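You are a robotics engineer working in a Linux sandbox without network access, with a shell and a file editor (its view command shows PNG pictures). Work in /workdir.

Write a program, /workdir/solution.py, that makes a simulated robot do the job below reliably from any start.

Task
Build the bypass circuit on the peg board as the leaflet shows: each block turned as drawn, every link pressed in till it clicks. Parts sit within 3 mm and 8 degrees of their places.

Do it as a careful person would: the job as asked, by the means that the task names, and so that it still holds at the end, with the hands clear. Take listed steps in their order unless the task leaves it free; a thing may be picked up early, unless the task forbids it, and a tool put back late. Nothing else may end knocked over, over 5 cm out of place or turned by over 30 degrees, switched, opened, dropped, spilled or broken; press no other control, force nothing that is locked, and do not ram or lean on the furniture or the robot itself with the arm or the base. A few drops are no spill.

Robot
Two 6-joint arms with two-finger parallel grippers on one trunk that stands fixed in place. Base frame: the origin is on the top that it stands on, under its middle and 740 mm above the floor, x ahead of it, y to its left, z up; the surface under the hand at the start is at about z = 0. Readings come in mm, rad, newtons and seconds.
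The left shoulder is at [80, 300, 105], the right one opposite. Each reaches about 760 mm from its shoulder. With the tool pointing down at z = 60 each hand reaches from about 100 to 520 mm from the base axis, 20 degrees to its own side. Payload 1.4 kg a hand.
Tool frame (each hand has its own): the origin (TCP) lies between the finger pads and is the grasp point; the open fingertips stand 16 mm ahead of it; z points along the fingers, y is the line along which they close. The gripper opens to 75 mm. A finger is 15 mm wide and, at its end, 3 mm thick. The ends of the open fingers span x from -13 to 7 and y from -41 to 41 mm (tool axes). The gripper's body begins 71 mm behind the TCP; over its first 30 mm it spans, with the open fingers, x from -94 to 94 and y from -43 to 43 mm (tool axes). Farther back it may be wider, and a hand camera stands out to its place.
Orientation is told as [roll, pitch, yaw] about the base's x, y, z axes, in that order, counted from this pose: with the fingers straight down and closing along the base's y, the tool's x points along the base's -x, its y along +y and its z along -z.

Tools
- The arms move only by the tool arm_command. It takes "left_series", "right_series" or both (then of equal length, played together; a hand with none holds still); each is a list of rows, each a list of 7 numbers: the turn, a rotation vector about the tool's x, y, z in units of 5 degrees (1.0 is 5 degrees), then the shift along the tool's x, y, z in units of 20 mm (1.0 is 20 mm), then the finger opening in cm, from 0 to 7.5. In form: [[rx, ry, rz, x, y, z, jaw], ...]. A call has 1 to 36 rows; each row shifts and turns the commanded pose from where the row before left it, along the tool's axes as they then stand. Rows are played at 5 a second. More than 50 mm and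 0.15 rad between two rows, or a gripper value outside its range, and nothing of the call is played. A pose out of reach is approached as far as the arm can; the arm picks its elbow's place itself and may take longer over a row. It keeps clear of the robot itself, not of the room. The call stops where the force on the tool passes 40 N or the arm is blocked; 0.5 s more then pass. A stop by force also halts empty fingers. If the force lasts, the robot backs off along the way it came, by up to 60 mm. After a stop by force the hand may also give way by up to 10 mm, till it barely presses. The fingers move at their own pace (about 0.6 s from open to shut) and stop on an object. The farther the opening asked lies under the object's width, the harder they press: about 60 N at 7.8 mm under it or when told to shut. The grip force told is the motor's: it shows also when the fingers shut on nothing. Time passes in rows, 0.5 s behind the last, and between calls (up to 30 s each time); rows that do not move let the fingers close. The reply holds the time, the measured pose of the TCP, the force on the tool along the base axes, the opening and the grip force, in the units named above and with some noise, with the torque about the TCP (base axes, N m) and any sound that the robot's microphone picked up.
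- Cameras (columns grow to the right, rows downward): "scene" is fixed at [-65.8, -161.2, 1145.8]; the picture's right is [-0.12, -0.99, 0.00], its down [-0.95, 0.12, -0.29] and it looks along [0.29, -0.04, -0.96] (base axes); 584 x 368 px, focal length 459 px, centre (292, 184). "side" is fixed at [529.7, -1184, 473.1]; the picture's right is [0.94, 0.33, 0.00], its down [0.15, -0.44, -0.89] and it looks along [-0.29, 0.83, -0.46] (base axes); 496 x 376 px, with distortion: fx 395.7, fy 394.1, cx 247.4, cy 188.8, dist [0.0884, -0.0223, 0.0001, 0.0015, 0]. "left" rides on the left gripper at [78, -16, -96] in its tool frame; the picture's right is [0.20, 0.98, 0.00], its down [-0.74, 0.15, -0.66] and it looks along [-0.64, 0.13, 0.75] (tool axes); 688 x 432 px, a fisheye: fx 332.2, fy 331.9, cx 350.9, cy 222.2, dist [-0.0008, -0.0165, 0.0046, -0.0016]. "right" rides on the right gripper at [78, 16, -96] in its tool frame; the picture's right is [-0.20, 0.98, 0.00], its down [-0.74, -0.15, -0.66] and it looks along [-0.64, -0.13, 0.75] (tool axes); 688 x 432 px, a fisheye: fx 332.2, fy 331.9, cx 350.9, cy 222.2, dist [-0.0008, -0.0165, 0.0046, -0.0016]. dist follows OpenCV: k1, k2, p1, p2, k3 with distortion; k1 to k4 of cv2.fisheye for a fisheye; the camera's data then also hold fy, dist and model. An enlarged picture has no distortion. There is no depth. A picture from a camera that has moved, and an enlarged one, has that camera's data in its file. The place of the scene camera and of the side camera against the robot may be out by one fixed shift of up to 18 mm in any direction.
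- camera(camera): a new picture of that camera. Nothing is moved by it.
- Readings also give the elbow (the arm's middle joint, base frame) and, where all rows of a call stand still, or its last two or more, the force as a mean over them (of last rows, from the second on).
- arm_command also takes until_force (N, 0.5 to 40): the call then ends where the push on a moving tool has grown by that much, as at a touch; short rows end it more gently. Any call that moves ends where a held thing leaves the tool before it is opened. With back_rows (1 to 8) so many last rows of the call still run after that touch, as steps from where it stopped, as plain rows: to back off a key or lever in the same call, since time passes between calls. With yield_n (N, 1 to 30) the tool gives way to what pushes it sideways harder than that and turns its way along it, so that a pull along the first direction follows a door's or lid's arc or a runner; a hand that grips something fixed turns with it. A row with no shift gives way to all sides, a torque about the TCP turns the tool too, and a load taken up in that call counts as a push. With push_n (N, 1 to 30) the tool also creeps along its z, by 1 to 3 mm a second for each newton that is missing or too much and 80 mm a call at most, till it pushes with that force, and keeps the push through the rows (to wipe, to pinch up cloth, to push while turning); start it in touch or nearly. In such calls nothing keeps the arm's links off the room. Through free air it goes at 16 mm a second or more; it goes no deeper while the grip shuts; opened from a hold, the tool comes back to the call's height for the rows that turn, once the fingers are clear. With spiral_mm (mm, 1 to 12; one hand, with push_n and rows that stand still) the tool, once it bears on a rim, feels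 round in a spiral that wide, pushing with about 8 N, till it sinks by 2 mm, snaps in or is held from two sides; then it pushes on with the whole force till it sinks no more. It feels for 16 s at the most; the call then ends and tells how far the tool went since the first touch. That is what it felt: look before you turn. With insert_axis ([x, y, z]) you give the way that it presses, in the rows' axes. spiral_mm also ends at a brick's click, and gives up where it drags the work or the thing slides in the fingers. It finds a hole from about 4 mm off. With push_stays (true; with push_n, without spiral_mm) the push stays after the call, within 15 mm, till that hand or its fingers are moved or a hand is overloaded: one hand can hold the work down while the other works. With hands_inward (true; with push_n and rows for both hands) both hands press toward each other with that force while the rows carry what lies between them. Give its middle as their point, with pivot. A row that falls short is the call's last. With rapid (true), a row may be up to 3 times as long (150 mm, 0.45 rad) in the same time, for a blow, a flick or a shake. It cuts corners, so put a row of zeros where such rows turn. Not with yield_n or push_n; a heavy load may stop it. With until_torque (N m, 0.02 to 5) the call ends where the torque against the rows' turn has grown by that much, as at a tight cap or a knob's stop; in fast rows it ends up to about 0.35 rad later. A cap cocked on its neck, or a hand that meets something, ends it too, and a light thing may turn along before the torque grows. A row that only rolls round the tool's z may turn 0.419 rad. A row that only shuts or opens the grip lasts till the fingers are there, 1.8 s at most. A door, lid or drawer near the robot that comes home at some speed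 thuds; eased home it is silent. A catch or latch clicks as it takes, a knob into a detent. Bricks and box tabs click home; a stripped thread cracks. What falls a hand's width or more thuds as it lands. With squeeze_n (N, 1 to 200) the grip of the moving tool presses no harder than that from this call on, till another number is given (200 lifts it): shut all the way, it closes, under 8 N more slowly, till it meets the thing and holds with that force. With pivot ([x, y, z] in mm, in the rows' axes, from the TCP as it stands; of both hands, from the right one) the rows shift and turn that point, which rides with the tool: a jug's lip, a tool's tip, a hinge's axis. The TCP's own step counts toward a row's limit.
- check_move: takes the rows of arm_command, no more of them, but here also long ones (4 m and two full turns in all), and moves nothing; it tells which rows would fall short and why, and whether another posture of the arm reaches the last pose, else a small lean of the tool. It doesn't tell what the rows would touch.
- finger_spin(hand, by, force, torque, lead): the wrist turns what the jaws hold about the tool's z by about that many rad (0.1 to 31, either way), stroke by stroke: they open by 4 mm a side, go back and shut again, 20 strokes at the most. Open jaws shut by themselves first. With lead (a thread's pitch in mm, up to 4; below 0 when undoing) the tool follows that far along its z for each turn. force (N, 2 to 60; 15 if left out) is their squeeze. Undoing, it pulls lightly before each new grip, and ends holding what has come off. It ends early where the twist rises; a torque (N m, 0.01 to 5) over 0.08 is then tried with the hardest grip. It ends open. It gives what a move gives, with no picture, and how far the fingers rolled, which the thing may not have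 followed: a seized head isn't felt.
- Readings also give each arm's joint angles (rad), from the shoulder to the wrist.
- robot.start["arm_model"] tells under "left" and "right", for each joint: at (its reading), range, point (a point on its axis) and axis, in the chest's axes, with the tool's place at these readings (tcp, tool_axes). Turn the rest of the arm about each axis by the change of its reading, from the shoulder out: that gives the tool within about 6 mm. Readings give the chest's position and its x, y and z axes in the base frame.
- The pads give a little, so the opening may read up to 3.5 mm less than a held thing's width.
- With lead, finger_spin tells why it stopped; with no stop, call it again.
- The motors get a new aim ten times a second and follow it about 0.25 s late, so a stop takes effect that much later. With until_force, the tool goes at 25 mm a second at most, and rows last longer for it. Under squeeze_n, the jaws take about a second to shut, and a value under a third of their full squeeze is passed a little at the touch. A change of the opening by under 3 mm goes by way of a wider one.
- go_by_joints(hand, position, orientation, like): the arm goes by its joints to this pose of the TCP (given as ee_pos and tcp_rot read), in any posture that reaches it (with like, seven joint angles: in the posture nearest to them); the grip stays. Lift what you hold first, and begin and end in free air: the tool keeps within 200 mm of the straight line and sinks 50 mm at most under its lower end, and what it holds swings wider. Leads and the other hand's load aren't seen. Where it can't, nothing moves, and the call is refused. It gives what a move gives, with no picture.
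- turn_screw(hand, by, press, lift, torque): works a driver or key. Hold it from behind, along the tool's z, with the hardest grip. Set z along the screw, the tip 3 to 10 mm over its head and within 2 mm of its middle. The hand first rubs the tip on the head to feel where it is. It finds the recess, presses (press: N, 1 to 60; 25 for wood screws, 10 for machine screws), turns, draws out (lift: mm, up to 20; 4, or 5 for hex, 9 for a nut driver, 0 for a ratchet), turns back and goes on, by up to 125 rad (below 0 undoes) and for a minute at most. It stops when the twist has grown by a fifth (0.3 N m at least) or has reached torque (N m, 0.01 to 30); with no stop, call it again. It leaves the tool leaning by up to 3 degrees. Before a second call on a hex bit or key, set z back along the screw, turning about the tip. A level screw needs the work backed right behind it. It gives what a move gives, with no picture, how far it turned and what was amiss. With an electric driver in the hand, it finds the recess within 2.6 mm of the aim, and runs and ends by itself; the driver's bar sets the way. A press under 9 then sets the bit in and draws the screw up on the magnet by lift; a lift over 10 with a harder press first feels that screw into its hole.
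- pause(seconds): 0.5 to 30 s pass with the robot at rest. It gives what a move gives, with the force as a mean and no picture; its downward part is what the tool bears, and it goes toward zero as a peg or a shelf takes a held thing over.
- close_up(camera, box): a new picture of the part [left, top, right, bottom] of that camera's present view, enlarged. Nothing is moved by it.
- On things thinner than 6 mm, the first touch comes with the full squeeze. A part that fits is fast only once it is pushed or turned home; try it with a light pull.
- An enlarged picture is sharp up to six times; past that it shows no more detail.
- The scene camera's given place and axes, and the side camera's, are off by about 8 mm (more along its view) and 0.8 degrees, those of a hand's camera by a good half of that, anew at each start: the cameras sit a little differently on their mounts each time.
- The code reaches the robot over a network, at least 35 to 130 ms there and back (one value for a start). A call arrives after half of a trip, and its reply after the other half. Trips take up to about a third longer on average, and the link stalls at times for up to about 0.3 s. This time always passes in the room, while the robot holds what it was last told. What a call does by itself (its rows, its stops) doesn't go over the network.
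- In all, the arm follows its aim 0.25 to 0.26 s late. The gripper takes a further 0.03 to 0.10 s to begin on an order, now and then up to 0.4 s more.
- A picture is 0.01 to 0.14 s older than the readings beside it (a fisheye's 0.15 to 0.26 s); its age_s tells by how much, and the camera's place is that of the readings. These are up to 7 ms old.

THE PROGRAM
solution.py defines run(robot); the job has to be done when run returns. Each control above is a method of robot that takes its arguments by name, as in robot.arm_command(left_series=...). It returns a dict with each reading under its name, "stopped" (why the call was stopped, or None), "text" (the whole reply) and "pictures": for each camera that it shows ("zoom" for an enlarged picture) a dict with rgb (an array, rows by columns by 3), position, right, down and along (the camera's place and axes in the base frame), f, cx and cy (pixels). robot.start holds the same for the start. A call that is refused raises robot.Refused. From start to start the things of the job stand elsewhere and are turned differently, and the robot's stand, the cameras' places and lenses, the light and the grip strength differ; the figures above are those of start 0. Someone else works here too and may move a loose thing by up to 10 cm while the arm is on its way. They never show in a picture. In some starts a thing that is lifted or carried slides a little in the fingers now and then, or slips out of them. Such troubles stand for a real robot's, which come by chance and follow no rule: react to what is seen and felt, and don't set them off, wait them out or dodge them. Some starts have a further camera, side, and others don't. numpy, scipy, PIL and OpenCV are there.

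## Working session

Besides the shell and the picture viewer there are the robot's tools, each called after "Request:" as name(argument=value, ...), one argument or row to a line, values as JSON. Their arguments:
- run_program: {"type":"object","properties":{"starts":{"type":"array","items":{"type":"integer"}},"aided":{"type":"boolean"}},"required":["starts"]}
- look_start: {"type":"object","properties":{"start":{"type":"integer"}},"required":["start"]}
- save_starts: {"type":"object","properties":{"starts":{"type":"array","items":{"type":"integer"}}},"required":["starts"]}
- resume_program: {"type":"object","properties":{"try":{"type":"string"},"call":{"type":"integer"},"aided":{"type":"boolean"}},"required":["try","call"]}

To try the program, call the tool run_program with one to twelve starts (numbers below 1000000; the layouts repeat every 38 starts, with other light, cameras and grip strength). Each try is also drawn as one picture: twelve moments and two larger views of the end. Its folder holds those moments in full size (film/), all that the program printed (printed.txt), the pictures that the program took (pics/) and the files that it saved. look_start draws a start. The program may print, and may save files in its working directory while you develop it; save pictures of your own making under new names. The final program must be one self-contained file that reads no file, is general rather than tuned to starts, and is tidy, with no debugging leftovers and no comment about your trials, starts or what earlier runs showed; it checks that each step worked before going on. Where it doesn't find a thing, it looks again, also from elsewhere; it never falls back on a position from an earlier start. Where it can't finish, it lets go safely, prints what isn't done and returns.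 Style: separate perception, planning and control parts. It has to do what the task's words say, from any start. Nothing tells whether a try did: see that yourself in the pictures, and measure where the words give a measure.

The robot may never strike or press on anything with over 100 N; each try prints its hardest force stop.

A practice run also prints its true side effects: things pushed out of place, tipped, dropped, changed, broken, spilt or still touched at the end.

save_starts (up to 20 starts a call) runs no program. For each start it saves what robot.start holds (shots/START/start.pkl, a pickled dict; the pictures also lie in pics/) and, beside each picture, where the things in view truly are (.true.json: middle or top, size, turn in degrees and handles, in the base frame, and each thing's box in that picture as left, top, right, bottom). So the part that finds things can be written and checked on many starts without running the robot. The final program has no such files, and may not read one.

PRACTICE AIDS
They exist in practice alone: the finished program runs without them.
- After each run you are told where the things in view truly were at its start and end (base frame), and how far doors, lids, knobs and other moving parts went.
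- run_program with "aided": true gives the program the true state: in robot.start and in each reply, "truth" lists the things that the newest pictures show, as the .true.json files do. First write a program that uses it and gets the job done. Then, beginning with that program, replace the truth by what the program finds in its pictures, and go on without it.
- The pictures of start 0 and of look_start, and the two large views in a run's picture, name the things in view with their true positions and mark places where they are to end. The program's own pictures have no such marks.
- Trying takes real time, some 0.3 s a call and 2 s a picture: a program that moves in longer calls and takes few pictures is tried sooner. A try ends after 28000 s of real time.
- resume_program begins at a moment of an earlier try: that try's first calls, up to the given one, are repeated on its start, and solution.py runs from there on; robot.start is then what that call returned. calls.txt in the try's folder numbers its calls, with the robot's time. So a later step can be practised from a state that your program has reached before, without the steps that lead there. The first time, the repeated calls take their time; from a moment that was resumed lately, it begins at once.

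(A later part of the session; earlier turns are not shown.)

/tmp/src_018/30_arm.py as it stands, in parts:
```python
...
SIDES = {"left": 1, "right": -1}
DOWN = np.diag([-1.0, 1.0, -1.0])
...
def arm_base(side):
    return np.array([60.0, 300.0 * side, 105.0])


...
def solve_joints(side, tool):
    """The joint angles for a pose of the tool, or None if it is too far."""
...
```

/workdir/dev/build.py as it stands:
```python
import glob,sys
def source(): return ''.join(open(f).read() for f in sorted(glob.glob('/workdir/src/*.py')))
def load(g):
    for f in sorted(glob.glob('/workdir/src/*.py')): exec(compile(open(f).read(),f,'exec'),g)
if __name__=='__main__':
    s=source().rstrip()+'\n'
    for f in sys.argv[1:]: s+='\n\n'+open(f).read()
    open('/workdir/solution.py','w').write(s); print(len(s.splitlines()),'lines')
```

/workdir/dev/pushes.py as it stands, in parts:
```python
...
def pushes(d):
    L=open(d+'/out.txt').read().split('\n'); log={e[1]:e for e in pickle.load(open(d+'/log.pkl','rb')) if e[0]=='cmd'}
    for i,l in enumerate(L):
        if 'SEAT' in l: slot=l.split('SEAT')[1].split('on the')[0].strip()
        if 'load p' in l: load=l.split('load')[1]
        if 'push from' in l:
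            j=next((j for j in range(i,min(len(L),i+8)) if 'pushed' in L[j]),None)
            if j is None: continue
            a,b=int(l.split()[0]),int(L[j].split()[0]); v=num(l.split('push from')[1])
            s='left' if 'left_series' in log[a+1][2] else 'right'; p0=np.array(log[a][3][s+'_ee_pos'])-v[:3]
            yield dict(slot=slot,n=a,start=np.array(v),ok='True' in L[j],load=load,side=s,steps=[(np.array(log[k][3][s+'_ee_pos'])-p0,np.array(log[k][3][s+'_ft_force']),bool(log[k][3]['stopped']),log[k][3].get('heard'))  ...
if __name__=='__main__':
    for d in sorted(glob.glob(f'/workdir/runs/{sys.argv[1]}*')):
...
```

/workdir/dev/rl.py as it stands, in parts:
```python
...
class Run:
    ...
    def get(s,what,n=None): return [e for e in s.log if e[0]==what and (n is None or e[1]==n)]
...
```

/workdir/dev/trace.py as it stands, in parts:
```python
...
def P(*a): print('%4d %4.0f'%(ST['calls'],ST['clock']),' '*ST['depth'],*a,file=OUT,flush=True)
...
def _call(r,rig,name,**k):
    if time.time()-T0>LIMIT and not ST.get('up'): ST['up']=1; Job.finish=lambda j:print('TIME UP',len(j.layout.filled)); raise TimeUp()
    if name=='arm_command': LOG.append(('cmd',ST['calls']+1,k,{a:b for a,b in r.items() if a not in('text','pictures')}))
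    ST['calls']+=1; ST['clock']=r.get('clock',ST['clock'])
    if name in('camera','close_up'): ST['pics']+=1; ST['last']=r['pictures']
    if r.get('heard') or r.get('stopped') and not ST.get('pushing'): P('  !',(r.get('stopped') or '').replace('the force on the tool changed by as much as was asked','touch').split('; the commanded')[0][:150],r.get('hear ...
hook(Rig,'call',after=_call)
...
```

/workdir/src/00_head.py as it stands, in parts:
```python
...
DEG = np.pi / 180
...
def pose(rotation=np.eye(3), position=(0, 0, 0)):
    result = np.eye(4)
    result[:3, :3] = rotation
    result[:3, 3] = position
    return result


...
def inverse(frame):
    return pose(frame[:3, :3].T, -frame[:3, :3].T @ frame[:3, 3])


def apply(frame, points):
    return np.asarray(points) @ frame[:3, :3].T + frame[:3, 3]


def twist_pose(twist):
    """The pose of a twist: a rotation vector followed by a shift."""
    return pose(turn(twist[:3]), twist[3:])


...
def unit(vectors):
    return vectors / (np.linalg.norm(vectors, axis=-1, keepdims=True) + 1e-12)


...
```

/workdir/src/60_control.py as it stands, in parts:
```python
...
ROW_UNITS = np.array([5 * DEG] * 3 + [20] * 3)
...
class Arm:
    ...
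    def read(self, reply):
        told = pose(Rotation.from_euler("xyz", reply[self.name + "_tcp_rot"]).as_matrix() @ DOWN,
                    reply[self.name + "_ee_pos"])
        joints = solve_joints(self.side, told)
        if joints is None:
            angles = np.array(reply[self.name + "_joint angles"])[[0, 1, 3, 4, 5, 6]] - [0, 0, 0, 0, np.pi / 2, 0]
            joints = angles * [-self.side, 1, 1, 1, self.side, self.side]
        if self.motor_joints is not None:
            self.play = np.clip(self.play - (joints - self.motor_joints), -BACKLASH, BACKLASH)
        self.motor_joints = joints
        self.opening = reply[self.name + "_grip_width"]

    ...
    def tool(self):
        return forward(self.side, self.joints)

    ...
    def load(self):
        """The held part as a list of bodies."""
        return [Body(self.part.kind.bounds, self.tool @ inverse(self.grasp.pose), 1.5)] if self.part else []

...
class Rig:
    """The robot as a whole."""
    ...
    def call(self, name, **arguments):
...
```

```bash
cd /workdir/dev; export OMP_NUM_THREADS=1; cat > servo.py <<'E'
from rl import *
def told(r,s): return pose(Rotation.from_euler("xyz", r[s+"_tcp_rot"]).as_matrix()@DOWN, r[s+"_ee_pos"])
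def series(name):
    R=Run(name); out={'left':[],'right':[]}; cmd={}; last={}
    for e in R.get('cmd'):
        _,n,k,r=e; s='left' if 'left_series' in k else 'right'; side=SIDES[s]
        if s not in cmd: cmd[s]=None
        if cmd[s] is not None:
            q0=solve_joints(side,cmd[s])
            for row in k[s+'_series']: cmd[s]=cmd[s]@twist_pose(np.array(row[:6])*ROW_UNITS)
        m=told(r,s)
        if r['stopped']: cmd[s]=m; last[s]=m; continue
        if cmd[s] is not None and s in last:
            qc,qm,qp=solve_joints(side,cmd[s]),solve_joints(side,m),solve_joints(side,last[s])
            if qc is not None and qm is not None and qp is not None and q0 is not None: out[s].append(np.r_[n,qc,qm,qp,q0,len(k[s+'_series']),'until_force' in k,r[s+'_ft_force']])
        last[s]=m
    return R,{s:np.array(v) for s,v in out.items()}
if __name__=='__main__':
    R,D=series(sys.argv[1])
    print({re.sub(r'[\d.]+','#',e[3]['stopped']) for e in R.get('cmd') if e[3]['stopped']} if (re:=__import__('re')) else 0)
    d=D[sys.argv[2]]; lo,hi=int(sys.argv[3]),int(sys.argv[4])
    for r in d[(d[:,0]>=lo)&(d[:,0]<=hi)]:
        print(int(r[0]),int(r[25]),'dcmd',' '.join('%6.2f'%x for x in (r[1:7]-r[19:25])/DEG),' dq',' '.join('%6.2f'%x for x in (r[7:13]-r[13:19])/DEG),' e',' '.join('%5.2f'%x for x in (r[1:7]-r[7:13])/DEG))
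E
python3 servo.py 019_start17 left 195 250
```

```text
{"stopped in row # (left hand): the force on the tool changed by as much as was asked; the commanded pose now lies on the row's line, as far along as the tool got", 'stopped in row # (left hand): the held thing left the tool; the commanded pose is now the measured one', "stopped in row # (right hand): the force on the tool changed by as much as was asked; the commanded pose now lies on the row's line, as far along as the tool got"}
195 7 dcmd  -5.08  -3.95   7.73  -4.39  -0.79 -26.85  dq  -5.01  -4.53   7.84  -3.91  -0.84 -27.20  e  0.10 -0.15  0.95 -1.55 -0.77 -0.49
198 4 dcmd  -1.69   1.63   1.81  -2.97   2.92   2.04  dq  -1.50   1.22   2.26  -3.30   2.02   0.49  e -0.09  0.27  0.50 -1.22  0.13  1.06
199 3 dcmd  -0.13   1.26   1.09  -2.24   1.08   1.56  dq  -0.21   1.69   0.51  -2.08   0.93   1.66  e -0.01 -0.17  1.08 -1.38  0.28  0.96
200 2 dcmd   0.07   0.01   1.47  -1.51   0.15  -0.09  dq   0.07   0.08   1.52  -1.58   0.12   0.04  e -0.00 -0.24  1.03 -1.30  0.32  0.83
201 1 dcmd   0.07   0.19   0.46  -0.69   0.04  -0.14  dq   0.00   0.12   0.42  -0.61   0.31   0.15  e  0.07 -0.18  1.07 -1.38  0.05  0.54
202 2 dcmd   0.00   0.00   0.00   0.00   0.00   0.00  dq   0.08   0.01   0.09  -0.21   0.02   0.03  e -0.02 -0.19  0.98 -1.16  0.04  0.51
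203 5 dcmd   0.07  -2.46  -5.11   7.71  -0.29  -0.32  dq  -0.09  -1.95  -4.75   6.53   0.02  -0.03  e  0.15 -0.69  0.62  0.01 -0.27  0.22
204 15 dcmd   7.91   8.88 -12.67   4.21  -2.38  81.75  dq   7.81   8.66 -13.42   5.01  -1.68  80.28  e  0.25 -0.47  1.37 -0.79 -0.97  1.69
207 5 dcmd   0.35   0.78   3.18  -3.87  -0.47   0.77  dq   0.38   0.57   3.24  -3.17  -0.50   1.50  e  0.22 -0.25  1.31 -1.49 -0.94  0.95
208 4 dcmd  -0.00   0.95   1.75  -3.15   0.02   0.17  dq  -0.03   1.31   1.13  -2.62   0.02   0.54  e  0.24 -0.62  1.93 -2.02 -0.93  0.58
209 2 dcmd   0.02   0.10   1.62  -1.99   0.02  -0.39  dq  -0.04  -0.06   2.04  -2.37  -0.00  -0.02  e  0.30 -0.46  1.51 -1.64 -0.91  0.21
210 1 dcmd   0.04   0.30   0.11  -0.34   0.02  -0.41  dq   0.02   0.00   0.26  -0.49   0.00   0.04  e  0.32 -0.17  1.36 -1.49 -0.90 -0.25
211 1 dcmd   0.04   0.41   0.05  -0.16   0.02  -0.44  dq   0.23   0.39   0.19  -0.17  -0.12  -0.23  e  0.12 -0.14  1.22 -1.48 -0.76 -0.46
212 2 dcmd   0.00   0.00   0.00   0.00   0.00   0.00  dq  -0.24   0.02   0.09  -0.11   0.12   0.07  e  0.36 -0.16  1.13 -1.37 -0.87 -0.52
213 5 dcmd  -0.08  -2.24  -5.22   7.41   0.12  -0.42  dq   0.31  -1.59  -5.06   6.25  -0.16  -0.82  e -0.02 -0.82  0.97 -0.22 -0.60 -0.12
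216 23 dcmd -51.22  12.84 -24.57  10.89  -0.47 -37.57  dq -51.28  12.59 -24.92  12.65  -0.80 -37.49  e  0.04 -0.56  1.32 -1.98 -0.27 -0.20
217 4 dcmd   0.14   0.60   2.28  -3.52   0.04  -0.40  dq   0.30   0.40   2.44  -3.85  -0.03  -0.38  e -0.12 -0.36  1.16 -1.65 -0.20 -0.22
218 2 dcmd   0.07   0.28   1.35  -1.30   0.07  -0.03  dq   0.08   0.16   1.61  -1.60   0.06  -0.09  e -0.14 -0.24  0.89 -1.35 -0.19 -0.16
221 3 dcmd  -0.84   2.73  -3.96   3.63   1.78   0.80  dq  -0.67   2.59  -3.50   2.52   0.94   0.04  e -0.31 -0.10  0.44 -0.24  0.65  0.60
222 2 dcmd  -0.39   0.24  -0.05   0.50   0.96   0.81  dq  -0.38   0.33  -0.42   0.75   0.91   0.13  e -0.32 -0.18  0.80 -0.49  0.70  1.28
223 1 dcmd  -0.01  -0.05   0.69  -0.62   0.05   0.78  dq  -0.12   0.09   0.68   0.04   0.28   0.75  e -0.21 -0.33  0.81 -1.15  0.47  1.32
224 1 dcmd   0.11  -0.14   0.28  -0.90  -0.21   0.03  dq   0.03  -0.10   0.87  -0.93   0.02   0.25  e -0.13 -0.37  0.22 -1.12  0.23  1.09
226 5 dcmd   0.11   0.25  -7.07   6.55  -0.56  -0.32  dq   0.11   0.75  -7.85   6.28  -0.06  -0.11  e -0.00 -0.49  0.78  0.27 -0.50 -0.21
227 3 dcmd   0.14  -0.35   2.96  -1.74  -0.41  -0.29  dq   0.10  -0.20   3.33  -0.94  -0.48   0.02  e  0.03 -0.64  0.42 -0.53 -0.44 -0.51
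228 2 dcmd   0.11  -0.15   1.08  -2.40  -0.09  -0.27  dq   0.04  -0.06   0.89  -2.13  -0.29  -0.16  e  0.11 -0.74  0.61 -0.81 -0.24 -0.63
231 1 dcmd   0.05   0.11   0.39  -0.32   0.11  -0.19  dq   0.22  -0.16   1.01  -1.00   0.02  -0.22  e -0.07 -0.47 -0.01 -0.12 -0.14 -0.60
232 1 dcmd  -0.11   0.18   0.10  -0.31   0.11  -0.04  dq  -0.18   0.12  -0.08  -0.17  -0.03  -0.04  e  0.01 -0.40  0.18 -0.27 -0.01 -0.59
233 1 dcmd  -0.11   0.22   0.46  -0.51   0.12   0.01  dq  -0.10   0.05   0.19  -0.31   0.01   0.04  e -0.00 -0.23  0.45 -0.46  0.11 -0.63
234 1 dcmd  -0.04   0.21   0.52  -0.42   0.13   0.00  dq   0.08   0.06   0.85  -0.82   0.07  -0.02  e -0.12 -0.08  0.12 -0.06  0.16 -0.60
236 2 dcmd   0.00   0.00   0.00   0.00   0.00   0.00  dq  -0.04  -0.06   0.08  -0.09   0.09   0.04  e  0.04  0.06 -0.08  0.09 -0.09 -0.04
237 6 dcmd   0.05  -0.48  -7.26   7.93  -0.09  -0.00  dq   0.06  -0.20  -7.13   7.41  -0.09  -0.11  e  0.04 -0.22 -0.20  0.61 -0.09  0.07
238 2 dcmd   0.00   0.00   0.00   0.00   0.00   0.00  dq  -0.06   0.24  -1.22   1.07   0.07   0.06  e  0.10 -0.45  1.02 -0.46 -0.16  0.01
241 8 dcmd -17.92  -1.34   1.52   2.19  -2.79 -26.95  dq -17.56  -0.94   1.58   2.15  -2.45 -26.43  e -0.26 -0.85  0.96 -0.41 -0.50 -0.51
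244 6 dcmd  -1.27  -6.22  13.25 -13.41   2.00   2.60  dq  -1.27  -6.57  14.03 -12.83   0.80   0.94  e -0.26 -0.51  0.18 -1.00  0.70  1.15
245 3 dcmd   0.08   0.72   1.31  -3.03   1.25   0.98  dq  -0.05   0.09   1.02  -2.96   1.12   0.86  e -0.14  0.12  0.47 -1.06  0.84  1.27
246 4 dcmd   0.14   1.08   1.35  -1.50   0.09   0.14  dq   0.15   1.11   1.31  -1.59   0.26   0.44  e -0.14  0.09  0.51 -0.97  0.67  0.97
247 1 dcmd   0.13   0.15   0.61  -0.63  -0.15  -0.30  dq   0.04   0.16   0.68  -0.69   0.04  -0.10  e -0.05  0.08  0.44 -0.92  0.48  0.77
248 1 dcmd   0.13   0.06   0.16  -0.25  -0.18  -0.30  dq   0.10  -0.02   0.32  -0.46  -0.05   0.02  e -0.02  0.15  0.28 -0.71  0.35  0.44
249 2 dcmd   0.00   0.00   0.00   0.00   0.00   0.00  dq  -0.03   0.17  -0.18   0.12   0.08   0.02  e  0.01 -0.01  0.46 -0.83  0.27  0.42
250 5 dcmd  -0.03  -1.71  -5.49   7.27  -0.21  -0.21  dq   0.05  -1.11  -5.04   5.94  -0.04  -0.16  e -0.07 -0.62  0.02  0.49  0.09  0.37
```

```bash
cd /workdir/dev; export OMP_NUM_THREADS=1; cat > /tmp/creep.py <<'E'
import sys; sys.path.insert(0,'/workdir/dev')
from servo import *
for name in ('019_start17','019_start9','019_start3','019_start2'):
    R=Run(name); C={e[1]:e for e in R.get('cmd')}
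    for s in SIDES:
        V=[];M=[]
        for e in R.get('pic'):
            n=e[1]
            if e[3]!=SIDES[s] or n-2 not in C or s+'_series' not in C[n-2][2]: continue
            T=told(C[n-2][3],s); rows=np.array(C[n-2][2][s+'_series']); 
            if not rows[-1,3:6].any(): continue
            V.append(apply(inverse(T),e[2]['position'])); M.append(np.r_[rows[-1,3:6]*20,len(rows)])
        V=np.array(V); M=np.array(M)
        if len(V)<8: continue
        V-=np.median(V,0); along=np.sum(V*unit(M[:,:3]),1); sp=np.linalg.norm(M[:,:3],axis=1)
        print(name,s,len(V),'std',V.std(0),'p95',np.percentile(np.linalg.norm(V,axis=1),95).round(1),'along slow %.2f fast %.2f'%(along[sp<5].mean(),along[sp>10].mean()))
    # response to small steps
    for s in SIDES:
        E=[]
        for n,e in C.items():
            if n-1 in C and s+'_series' in e[2] and s+'_series' in C[n-1][2] and not e[3]['stopped'] and not C[n-1][3]['stopped'] and e[2].get('until_force')==10 and C[n-1][2].get('until_force')==10:
                a,b=told(C[n-1][3],s),told(e[3],s); c=a.copy()
                for row in e[2][s+'_series']: c=c@twist_pose(np.array(row[:6])*ROW_UNITS)
                rad=unit(np.r_[a[:2,3]-arm_base(SIDES[s])[:2],0]); d=b[:3,3]-c[:3,3]; E.append([d@rad,d@np.cross([0,0,1],rad),d[2],np.linalg.norm(c[:3,3]-a[:3,3])])
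        E=np.array(E)
        if len(E)>20: print('   step err (radial,tang,z)',s,*['| %g-%g n%d mean %s std %s'%(lo,hi,m.sum(),E[m,:3].mean(0).round(1),E[m,:3].std(0).round(1)) for lo,hi in((0,2),(2,5),(5,20)) for m in [(E[:,3]>lo)&(E[:,3]<=hi)]])
E
python3 /tmp/creep.py
```

```text
019_start17 left 109 std [0.62 0.89 0.94] p95 2.8 along slow 0.34 fast 0.36
019_start17 right 48 std [0.77 1.36 0.83] p95 2.7 along slow 0.39 fast 0.11
   step err (radial,tang,z) left | 0-2 n49 mean [-0.1  0.1 -0.1] std [1.1 0.6 1.2] | 2-5 n83 mean [0.1 0.2 0.2] std [1.2 0.7 1.3] | 5-20 n90 mean [-0.  -0.1  0.3] std [1.2 0.8 1.6]
   step err (radial,tang,z) right | 0-2 n15 mean [0.3 0.1 0.5] std [0.4 0.7 0.7] | 2-5 n30 mean [0.1 0.2 0.1] std [1.  0.7 1.3] | 5-20 n25 mean [-0.   0.1  0.2] std [1.4 0.9 1.2]
019_start9 right 107 std [0.89 0.94 0.98] p95 2.9 along slow 0.29 fast 0.80
   step err (radial,tang,z) right | 0-2 n61 mean [ 0.2 -0.1 -0. ] std [0.6 0.7 0.7] | 2-5 n77 mean [ 0.   0.1 -0.1] std [1.  0.8 0.9] | 5-20 n73 mean [-0.  -0.1  0.3] std [0.9 0.7 1.3]
019_start3 left 104 std [0.53 0.82 0.74] p95 2.3 along slow 0.45 fast 0.60
019_start3 right 32 std [0.73 1.04 0.74] p95 2.3 along slow 0.15 fast 0.67
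   step err (radial,tang,z) left | 0-2 n56 mean [ 0.1  0.  -0.1] std [0.6 0.5 0.7] | 2-5 n65 mean [-0.1  0.1  0. ] std [0.8 0.7 0.9] | 5-20 n91 mean [0.1 0.1 0.5] std [1.1 0.7 1.1]
   step err (radial,tang,z) right | 0-2 n10 mean [ 0.3 -0.   0.3] std [1.  0.9 1.5] | 2-5 n31 mean [0.1 0.  0. ] std [1.  0.7 1.3] | 5-20 n30 mean [-0.2  0.1  0.2] std [1.3 0.9 1.8]
019_start2 left 11 std [0.43 1.17 0.52] p95 2.3 along slow nan fast 0.04
019_start2 right 139 std [0.79 0.96 0.81] p95 2.3 along slow 0.48 fast 0.57
   step err (radial,tang,z) right | 0-2 n55 mean [ 0.2 -0.2 -0.1] std [0.5 0.7 0.5] | 2-5 n75 mean [-0.  -0.  -0.1] std [0.7 0.6 0.8] | 5-20 n87 mean [0.1 0.  0.5] std [1.1 0.6 1.2]/tmp/creep.py:16: RuntimeWarning: Mean of empty slice.
  print(name,s,len(V),'std',V.std(0),'p95',np.percentile(np.linalg.norm(V,axis=1),95).round(1),'along slow %.2f fast %.2f'%(along[sp<5].mean(),along[sp>10].mean()))
numpy/_core/_methods.py:144: RuntimeWarning: invalid value encountered in scalar divide
  ret = ret.dtype.type(ret / rcount)
```

```bash
cd /workdir/dev; cat > exp4.py <<'E'
import pickle
def run(robot):
    rig=Rig(robot); arm=rig.arms[1]; out=[]
    def rows(vs,**k):
        R=arm.tool[:3,:3]
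        return rig.call('arm_command',left_series=[[0,0,0,*map(float,R.T@np.array(v,float)/20),7.5] for v in vs],**k)
    def trial(name,vs,n=7,**k):
        p0=np.array(rig.reply['left_ee_pos']); r=rows(vs,**k); P=[np.array(r['left_ee_pos'])-p0-np.sum(vs,0)]; t=[r['clock']]; C=[]
        for i in range(n): C.append(rig.call('camera',camera='left')['pictures']['left']['position'])
        for i in range(3): r=rig.call('pause',seconds=0.5); P.append(np.array(r['left_ee_pos'])-p0-np.sum(vs,0)); t.append(r['clock'])
        out.append((name,np.array(P),np.array(t)-t[0],np.array(C)))
    rows([(-10,0,10)]*8); rig.call('pause',seconds=2)
    for rep in range(2):
        trial('down20',[(0,0,-4)]*5)
        trial('down4',[(0,0,-4)]); trial('down4',[(0,0,-4)])
        trial('down4 slow',[(0,0,-.5)]*8); trial('down4 slow',[(0,0,-.5)]*8)
        trial('down2',[(0,0,-2)]); trial('down2 slow',[(0,0,-.25)]*8)
        trial('down20 eased',[(0,0,-x) for x in (1,3,4,4,3,2,1.3,.8,.5,.3,.1)])
        trial('side2',[(0,2,-1)]); trial('side2 slow',[(0,.25,-.125)]*8)
        trial('side100',[(0,-25,0)]*4); trial('side100 eased',[(0,x,0) for x in (8,20,26,22,13,7,3,1)])
        trial('up',[(0,-.8,12.4)]*5)
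    for i in range(16): trial('small',[(0,0,-2)],0)
    for i in range(16): trial('small slow',[(0,0,-.4)]*5,0)
    pickle.dump(out,open('out.pkl','wb'))
E
python3 build.py exp4.py
```

```text
2218 lines
```

Request:
run_program(
  starts=[17],
  aided=true,
)

```text
start 17: the program ran to its end; ended at 279 s after 416 calls; force stops 0; side effects: none; picture: runs/020_start17/film.png
truly, at the start (base frame, mm): inlet block middle [212.0, 366.0, 9.0], turned -135.0 degrees; outlet block middle [447.0, 435.0, 9.0], turned 165.0 degrees; tee block middle [187.0, 506.0, 9.0], turned 70.0 degrees; tee block middle [472.0, 512.0, 9.0], turned -137.0 degrees; coil block middle [403.0, 245.0, 9.0], turned 23.0 degrees; sensor block middle [371.0, 393.0, 9.0], turned -168.0 degrees; elbow block middle [144.0, 278.0, 9.0], turned 104.0 degrees; elbow block middle [184.0, 70.0, 9.0], turned 40.0 degrees; elbow block middle [480.0, 238.0, 9.0], turned 63.0 degrees; elbow block middle [552.0, 389.0, 9.0], turned -46.0 degrees; short link middle [298.0, 251.0, 9.0], turned 25.0 degrees; short link middle [173.0, -272.0, 9.0], turned 129.0 degrees; short link middle [233.0, -3.0, 6.0], turned -36.0 degrees; short link middle [509.0, -254.0, 9.0], turned -106.0 degrees; short link middle [487.0, -74.0, 9.0], turned -100.0 degrees; short link middle [332.0, -392.0, 9.0], turned 54.0 degrees
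truly, at the end (base frame, mm): inlet block middle [212.0, 366.0, 9.0], turned -135.0 degrees; outlet block middle [447.0, 435.0, 9.0], turned 165.0 degrees; tee block middle [187.0, 506.0, 9.0], turned 70.0 degrees; tee block middle [472.0, 512.0, 9.0], turned -137.0 degrees; coil block middle [403.0, 245.0, 9.0], turned 23.0 degrees; sensor block middle [371.0, 393.0, 9.0], turned -168.0 degrees; elbow block middle [144.0, 278.0, 9.0], turned 104.0 degrees; elbow block middle [184.0, 70.0, 9.0], turned 40.0 degrees; elbow block middle [480.0, 238.0, 9.0], turned 63.0 degrees; elbow block middle [552.0, 389.0, 9.0], turned -46.0 degrees; short link middle [298.0, 251.0, 9.0], turned 25.0 degrees; short link middle [173.0, -272.0, 9.0], turned 129.0 degrees; short link middle [233.0, -3.0, 6.0], turned -36.0 degrees; short link middle [509.0, -254.0, 9.0], turned -106.0 degrees; short link middle [487.0, -74.0, 9.0], turned -100.0 degrees; short link middle [332.0, -392.0, 9.0], turned 54.0 degrees
```

```bash
cd /workdir; python3 - <<'E'
import pickle,numpy as np,glob
np.set_printoptions(precision=1,suppress=True,linewidth=220)
d=glob.glob('runs/020_*')[0]; o=pickle.load(open(d+'/out.pkl','rb'))
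print(o[0][2],o[-1][2]); print(''.join(open(d+'/calls.txt').readlines()[2:9]))
for name,P,t,C in o:
    if len(C): print('%-13s'%name,'err',P[0],P[1],P[3],' cam z',(C-C[-1])[:,2],'y' ,(C-C[-1])[:4,1])
for k in('small','small slow'):
    P=np.array([x[1] for x in o if x[0]==k]); print(k,'z at end',P[:,0,2],'\n  +.6',P[:,1,2]-P[:,0,2],'\n +1.8',P[:,3,2]-P[:,1,2],'\n std',P[:,3].std(0))
E
```

```text
[0.  1.5 2.5 3.6] [0.  1.1 2.1 3.2]
3 6.0 s arm_command
4 6.0 s camera
5 6.1 s camera
6 6.2 s camera
7 6.2 s camera
8 6.3 s camera
9 6.4 s camera

down20        err [-1.1 -0.2  0.7] [-0.6  0.2 -0.1] [-0.6  0.2 -0.1]  cam z [0.5 0.4 0.4 0.3 0.2 0.  0. ] y [-0.4 -0.4 -0.3 -0.3]
down4         err [-0.6  0.3  0.4] [-0.1  0.3  0.2] [-0.2  0.3  0.2]  cam z [0.2 0.1 0.  0.  0.  0.  0. ] y [0. 0. 0. 0.]
down4         err [-0.6  0.1  0.5] [-0.3  0.1  0.3] [-0.4  0.1  0.3]  cam z [0.2 0.1 0.1 0.  0.  0.  0. ] y [0. 0. 0. 0.]
down4 slow    err [ 0.5 -0.5  0.7] [ 0.4 -0.7  0.6] [ 0.4 -0.7  0.4]  cam z [0. 0. 0. 0. 0. 0. 0.] y [0. 0. 0. 0.]
down4 slow    err [-0.4  0.4  0.2] [-0.3  0.5 -0.3] [-0.3  0.5 -0.3]  cam z [0.4 0.3 0.2 0.1 0.1 0.  0. ] y [ 0.  -0.1 -0.2 -0.2]
down2         err [-0.2 -0.5 -0.3] [ 0.1 -0.1 -0.4] [ 0.  -0.1 -0.4]  cam z [0.1 0.1 0.1 0.  0.  0.  0. ] y [-0.3 -0.2 -0.1  0. ]
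down2 slow    err [ 0.3 -0.8  1.3] [ 0.3 -0.8  1.3] [ 0.2 -0.9  1.2]  cam z [0. 0. 0. 0. 0. 0. 0.] y [0. 0. 0. 0.]
down20 eased  err [0.9 0.7 0.8] [0.9 0.7 0.8] [0.8 0.7 0.7]  cam z [0.1 0.1 0.  0.  0.  0.  0. ] y [0. 0. 0. 0.]
side2         err [-0.6 -0.8  0. ] [-0.5 -0.7  0. ] [-0.5 -0.7  0. ]  cam z [0.1 0.  0.  0.  0.  0.  0. ] y [0. 0. 0. 0.]
side2 slow    err [0.  0.6 0.3] [0.  0.5 0.3] [0.  0.5 0.3]  cam z [0.1 0.1 0.1 0.1 0.  0.  0. ] y [0.1 0.1 0.1 0. ]
side100       err [-0.1  0.7  1.3] [-0.2 -0.5  0.9] [-0.1 -0.5  1. ]  cam z [-0.1  0.   0.  -0.1  0.   0.   0. ] y [1.1 0.8 0.5 0.1]
side100 eased err [-1.1  0.6 -1.5] [-1.1  0.7 -1.5] [-1.   0.7 -1.4]  cam z [0. 0. 0. 0. 0. 0. 0.] y [-0.1 -0.1  0.   0. ]
up            err [ 2.7  0.7 -0.7] [ 0.9  0.3 -0.2] [ 0.8  0.2 -0.3]  cam z [-1.1 -0.9 -0.7 -0.2 -0.1  0.   0. ] y [-0.4 -0.1 -0.1  0. ]
down20        err [-2.5 -0.4  0.6] [-1.7 -0.3  0.2] [-1.7 -0.3  0.2]  cam z [0.3 0.2 0.1 0.1 0.1 0.  0. ] y [0.2 0.2 0.2 0.2]
down4         err [-0.4  0.4  0. ] [ 0.1  0.4 -0.3] [ 0.1  0.4 -0.3]  cam z [0.3 0.2 0.1 0.  0.  0.  0. ] y [0. 0. 0. 0.]
down4         err [-1.1 -0.9  0.7] [-0.8 -0.8  0. ] [-0.9 -0.8  0. ]  cam z [0.3 0.2 0.2 0.2 0.1 0.1 0. ] y [0. 0. 0. 0.]
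down4 slow    err [ 0.6 -0.2  0.4] [ 0.6 -0.2  0.4] [ 0.6 -0.3  0.4]  cam z [0. 0. 0. 0. 0. 0. 0.] y [0. 0. 0. 0.]
down4 slow    err [-0.3  0.4  1. ] [0.  0.1 0.9] [0.  0.1 0.9]  cam z [0.2 0.1 0.1 0.  0.  0.  0. ] y [0.1 0.1 0.1 0. ]
down2         err [-0.2  0.6  0.4] [-0.2  0.5 -0.1] [ 0.   0.3 -0.3]  cam z [0.3 0.2 0.1 0.  0.  0.  0. ] y [0. 0. 0. 0.]
down2 slow    err [-0.4 -0.2 -1.1] [-0.2 -0.2 -1.2] [-0.3 -0.2 -1.2]  cam z [0.1 0.  0.  0.  0.  0.  0. ] y [0. 0. 0. 0.]
down20 eased  err [0.7 0.3 1.7] [1.1 0.5 1.6] [1.2 0.5 1.6]  cam z [0.4 0.2 0.1 0.1 0.  0.  0. ] y [0.  0.  0.  0.1]
side2         err [ 0.3 -1.2  0.8] [ 0.3 -1.   0.8] [ 0.3 -1.   0.7]  cam z [0. 0. 0. 0. 0. 0. 0.] y [-0.1  0.   0.   0. ]
side2 slow    err [-1.3 -0.1 -1.5] [-1.3 -0.1 -2. ] [-1.4  0.  -2. ]  cam z [0.3 0.2 0.1 0.  0.  0.  0. ] y [0. 0. 0. 0.]
side100       err [-0.3  0.5  0.2] [-0.1 -0.8  0.9] [ 0.  -0.8  0.9]  cam z [-0.4 -0.2 -0.1  0.   0.   0.   0. ] y [1.6 1.  0.6 0.2]
side100 eased err [-0.1  0.5 -0.6] [ 0.1  0.6 -0.5] [ 0.2  0.6 -0.3]  cam z [0. 0. 0. 0. 0. 0. 0.] y [-0.1  0.   0.   0. ]
up            err [ 2.1  2.3 -0.6] [-0.3  1.8 -0.4] [-0.4  1.8 -0.4]  cam z [-1.2 -0.8 -0.5 -0.2 -0.1 -0.1  0. ] y [0.3 0.2 0.2 0. ]
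small z at end [ 1.9  1.  -0.8 -0.3  0.7  0.1  0.5 -0.3 -0.7  0.9  1.2  0.4  0.8  0.9 -0.6 -1.5] 
  +.6 [-0.1  0.  -0.1 -0.2 -0.1 -0.1 -0.5 -0.1 -0.1  0.  -0.1 -0.6 -0.8  0.  -0.1 -0.2] 
 +1.8 [ 0.   0.  -0.1  0.  -0.1  0.   0.   0.   0.  -0.1  0.  -0.1 -0.1  0.   0.   0. ] 
 std [0.5 0.5 0.9]
small slow z at end [ 1.1  0.   0.   0.6  1.1 -0.1 -1.2 -0.6  1.6  0.9  0.6 -0.2  0.3 -0.1  0.3  0. ] 
  +.6 [-0.1 -0.1  0.  -0.1  0.   0.   0.  -0.1  0.  -0.3  0.  -0.1  0.   0.  -0.1 -0.1] 
 +1.8 [ 0.   0.  -0.1  0.  -0.1  0.   0.   0.  -0.8 -0.1 -0.1  0.  -0.1 -0.1 -0.1  0. ] 
 std [0.6 0.6 0.6]
```

```bash
cd /workdir; wc -l src/*; ls dev runs | head -80
```

```text
   129 src/00_head.py
   116 src/10_shapes.py
   166 src/12_parts.py
   205 src/20_vision.py
   178 src/22_detect.py
   134 src/30_arm.py
   185 src/35_layout.py
   154 src/40_room.py
    91 src/45_grasps.py
   191 src/50_planner.py
   166 src/60_control.py
   187 src/65_scout.py
   124 src/68_handler.py
   166 src/70_job.py
  2192 total
dev:
__pycache__
boardfit.pkl
boardfit2.pkl
build.py
data.py
dims.py
ed.py
env.py
errm.py
errm2.py
exp1.py
exp2.py
exp3.py
exp4.py
expbase.py
fing0.py
fing1.py
fitboard.py
kin.py
lib0.py
linkm.py
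lint.py
m1.png
m2.png
mont.py
ortho0.py
plansim.py
pushes.py
refit.py
rl.py
sag.py
scenes.py
selfm.py
selfm2.py
servo.py
showlog.py
t.py
t2.py
t3.py
t4.py
t5.py
trace.py
why.py

runs:
002_start7
003_start0
004_start0
005_start0
005_start3
005_start8
006_start1
006_start10
006_start11
006_start12
006_start13
006_start14
006_start2
006_start4
006_start5
006_start6
006_start7
006_start9
007_start15
007_start16
007_start17
007_start18
007_start19
008_start0
008_start7
009_start0
010_start7
011_start7
012_start7
013_start3
014_start3
015_start0
016_start0
017_start9
```

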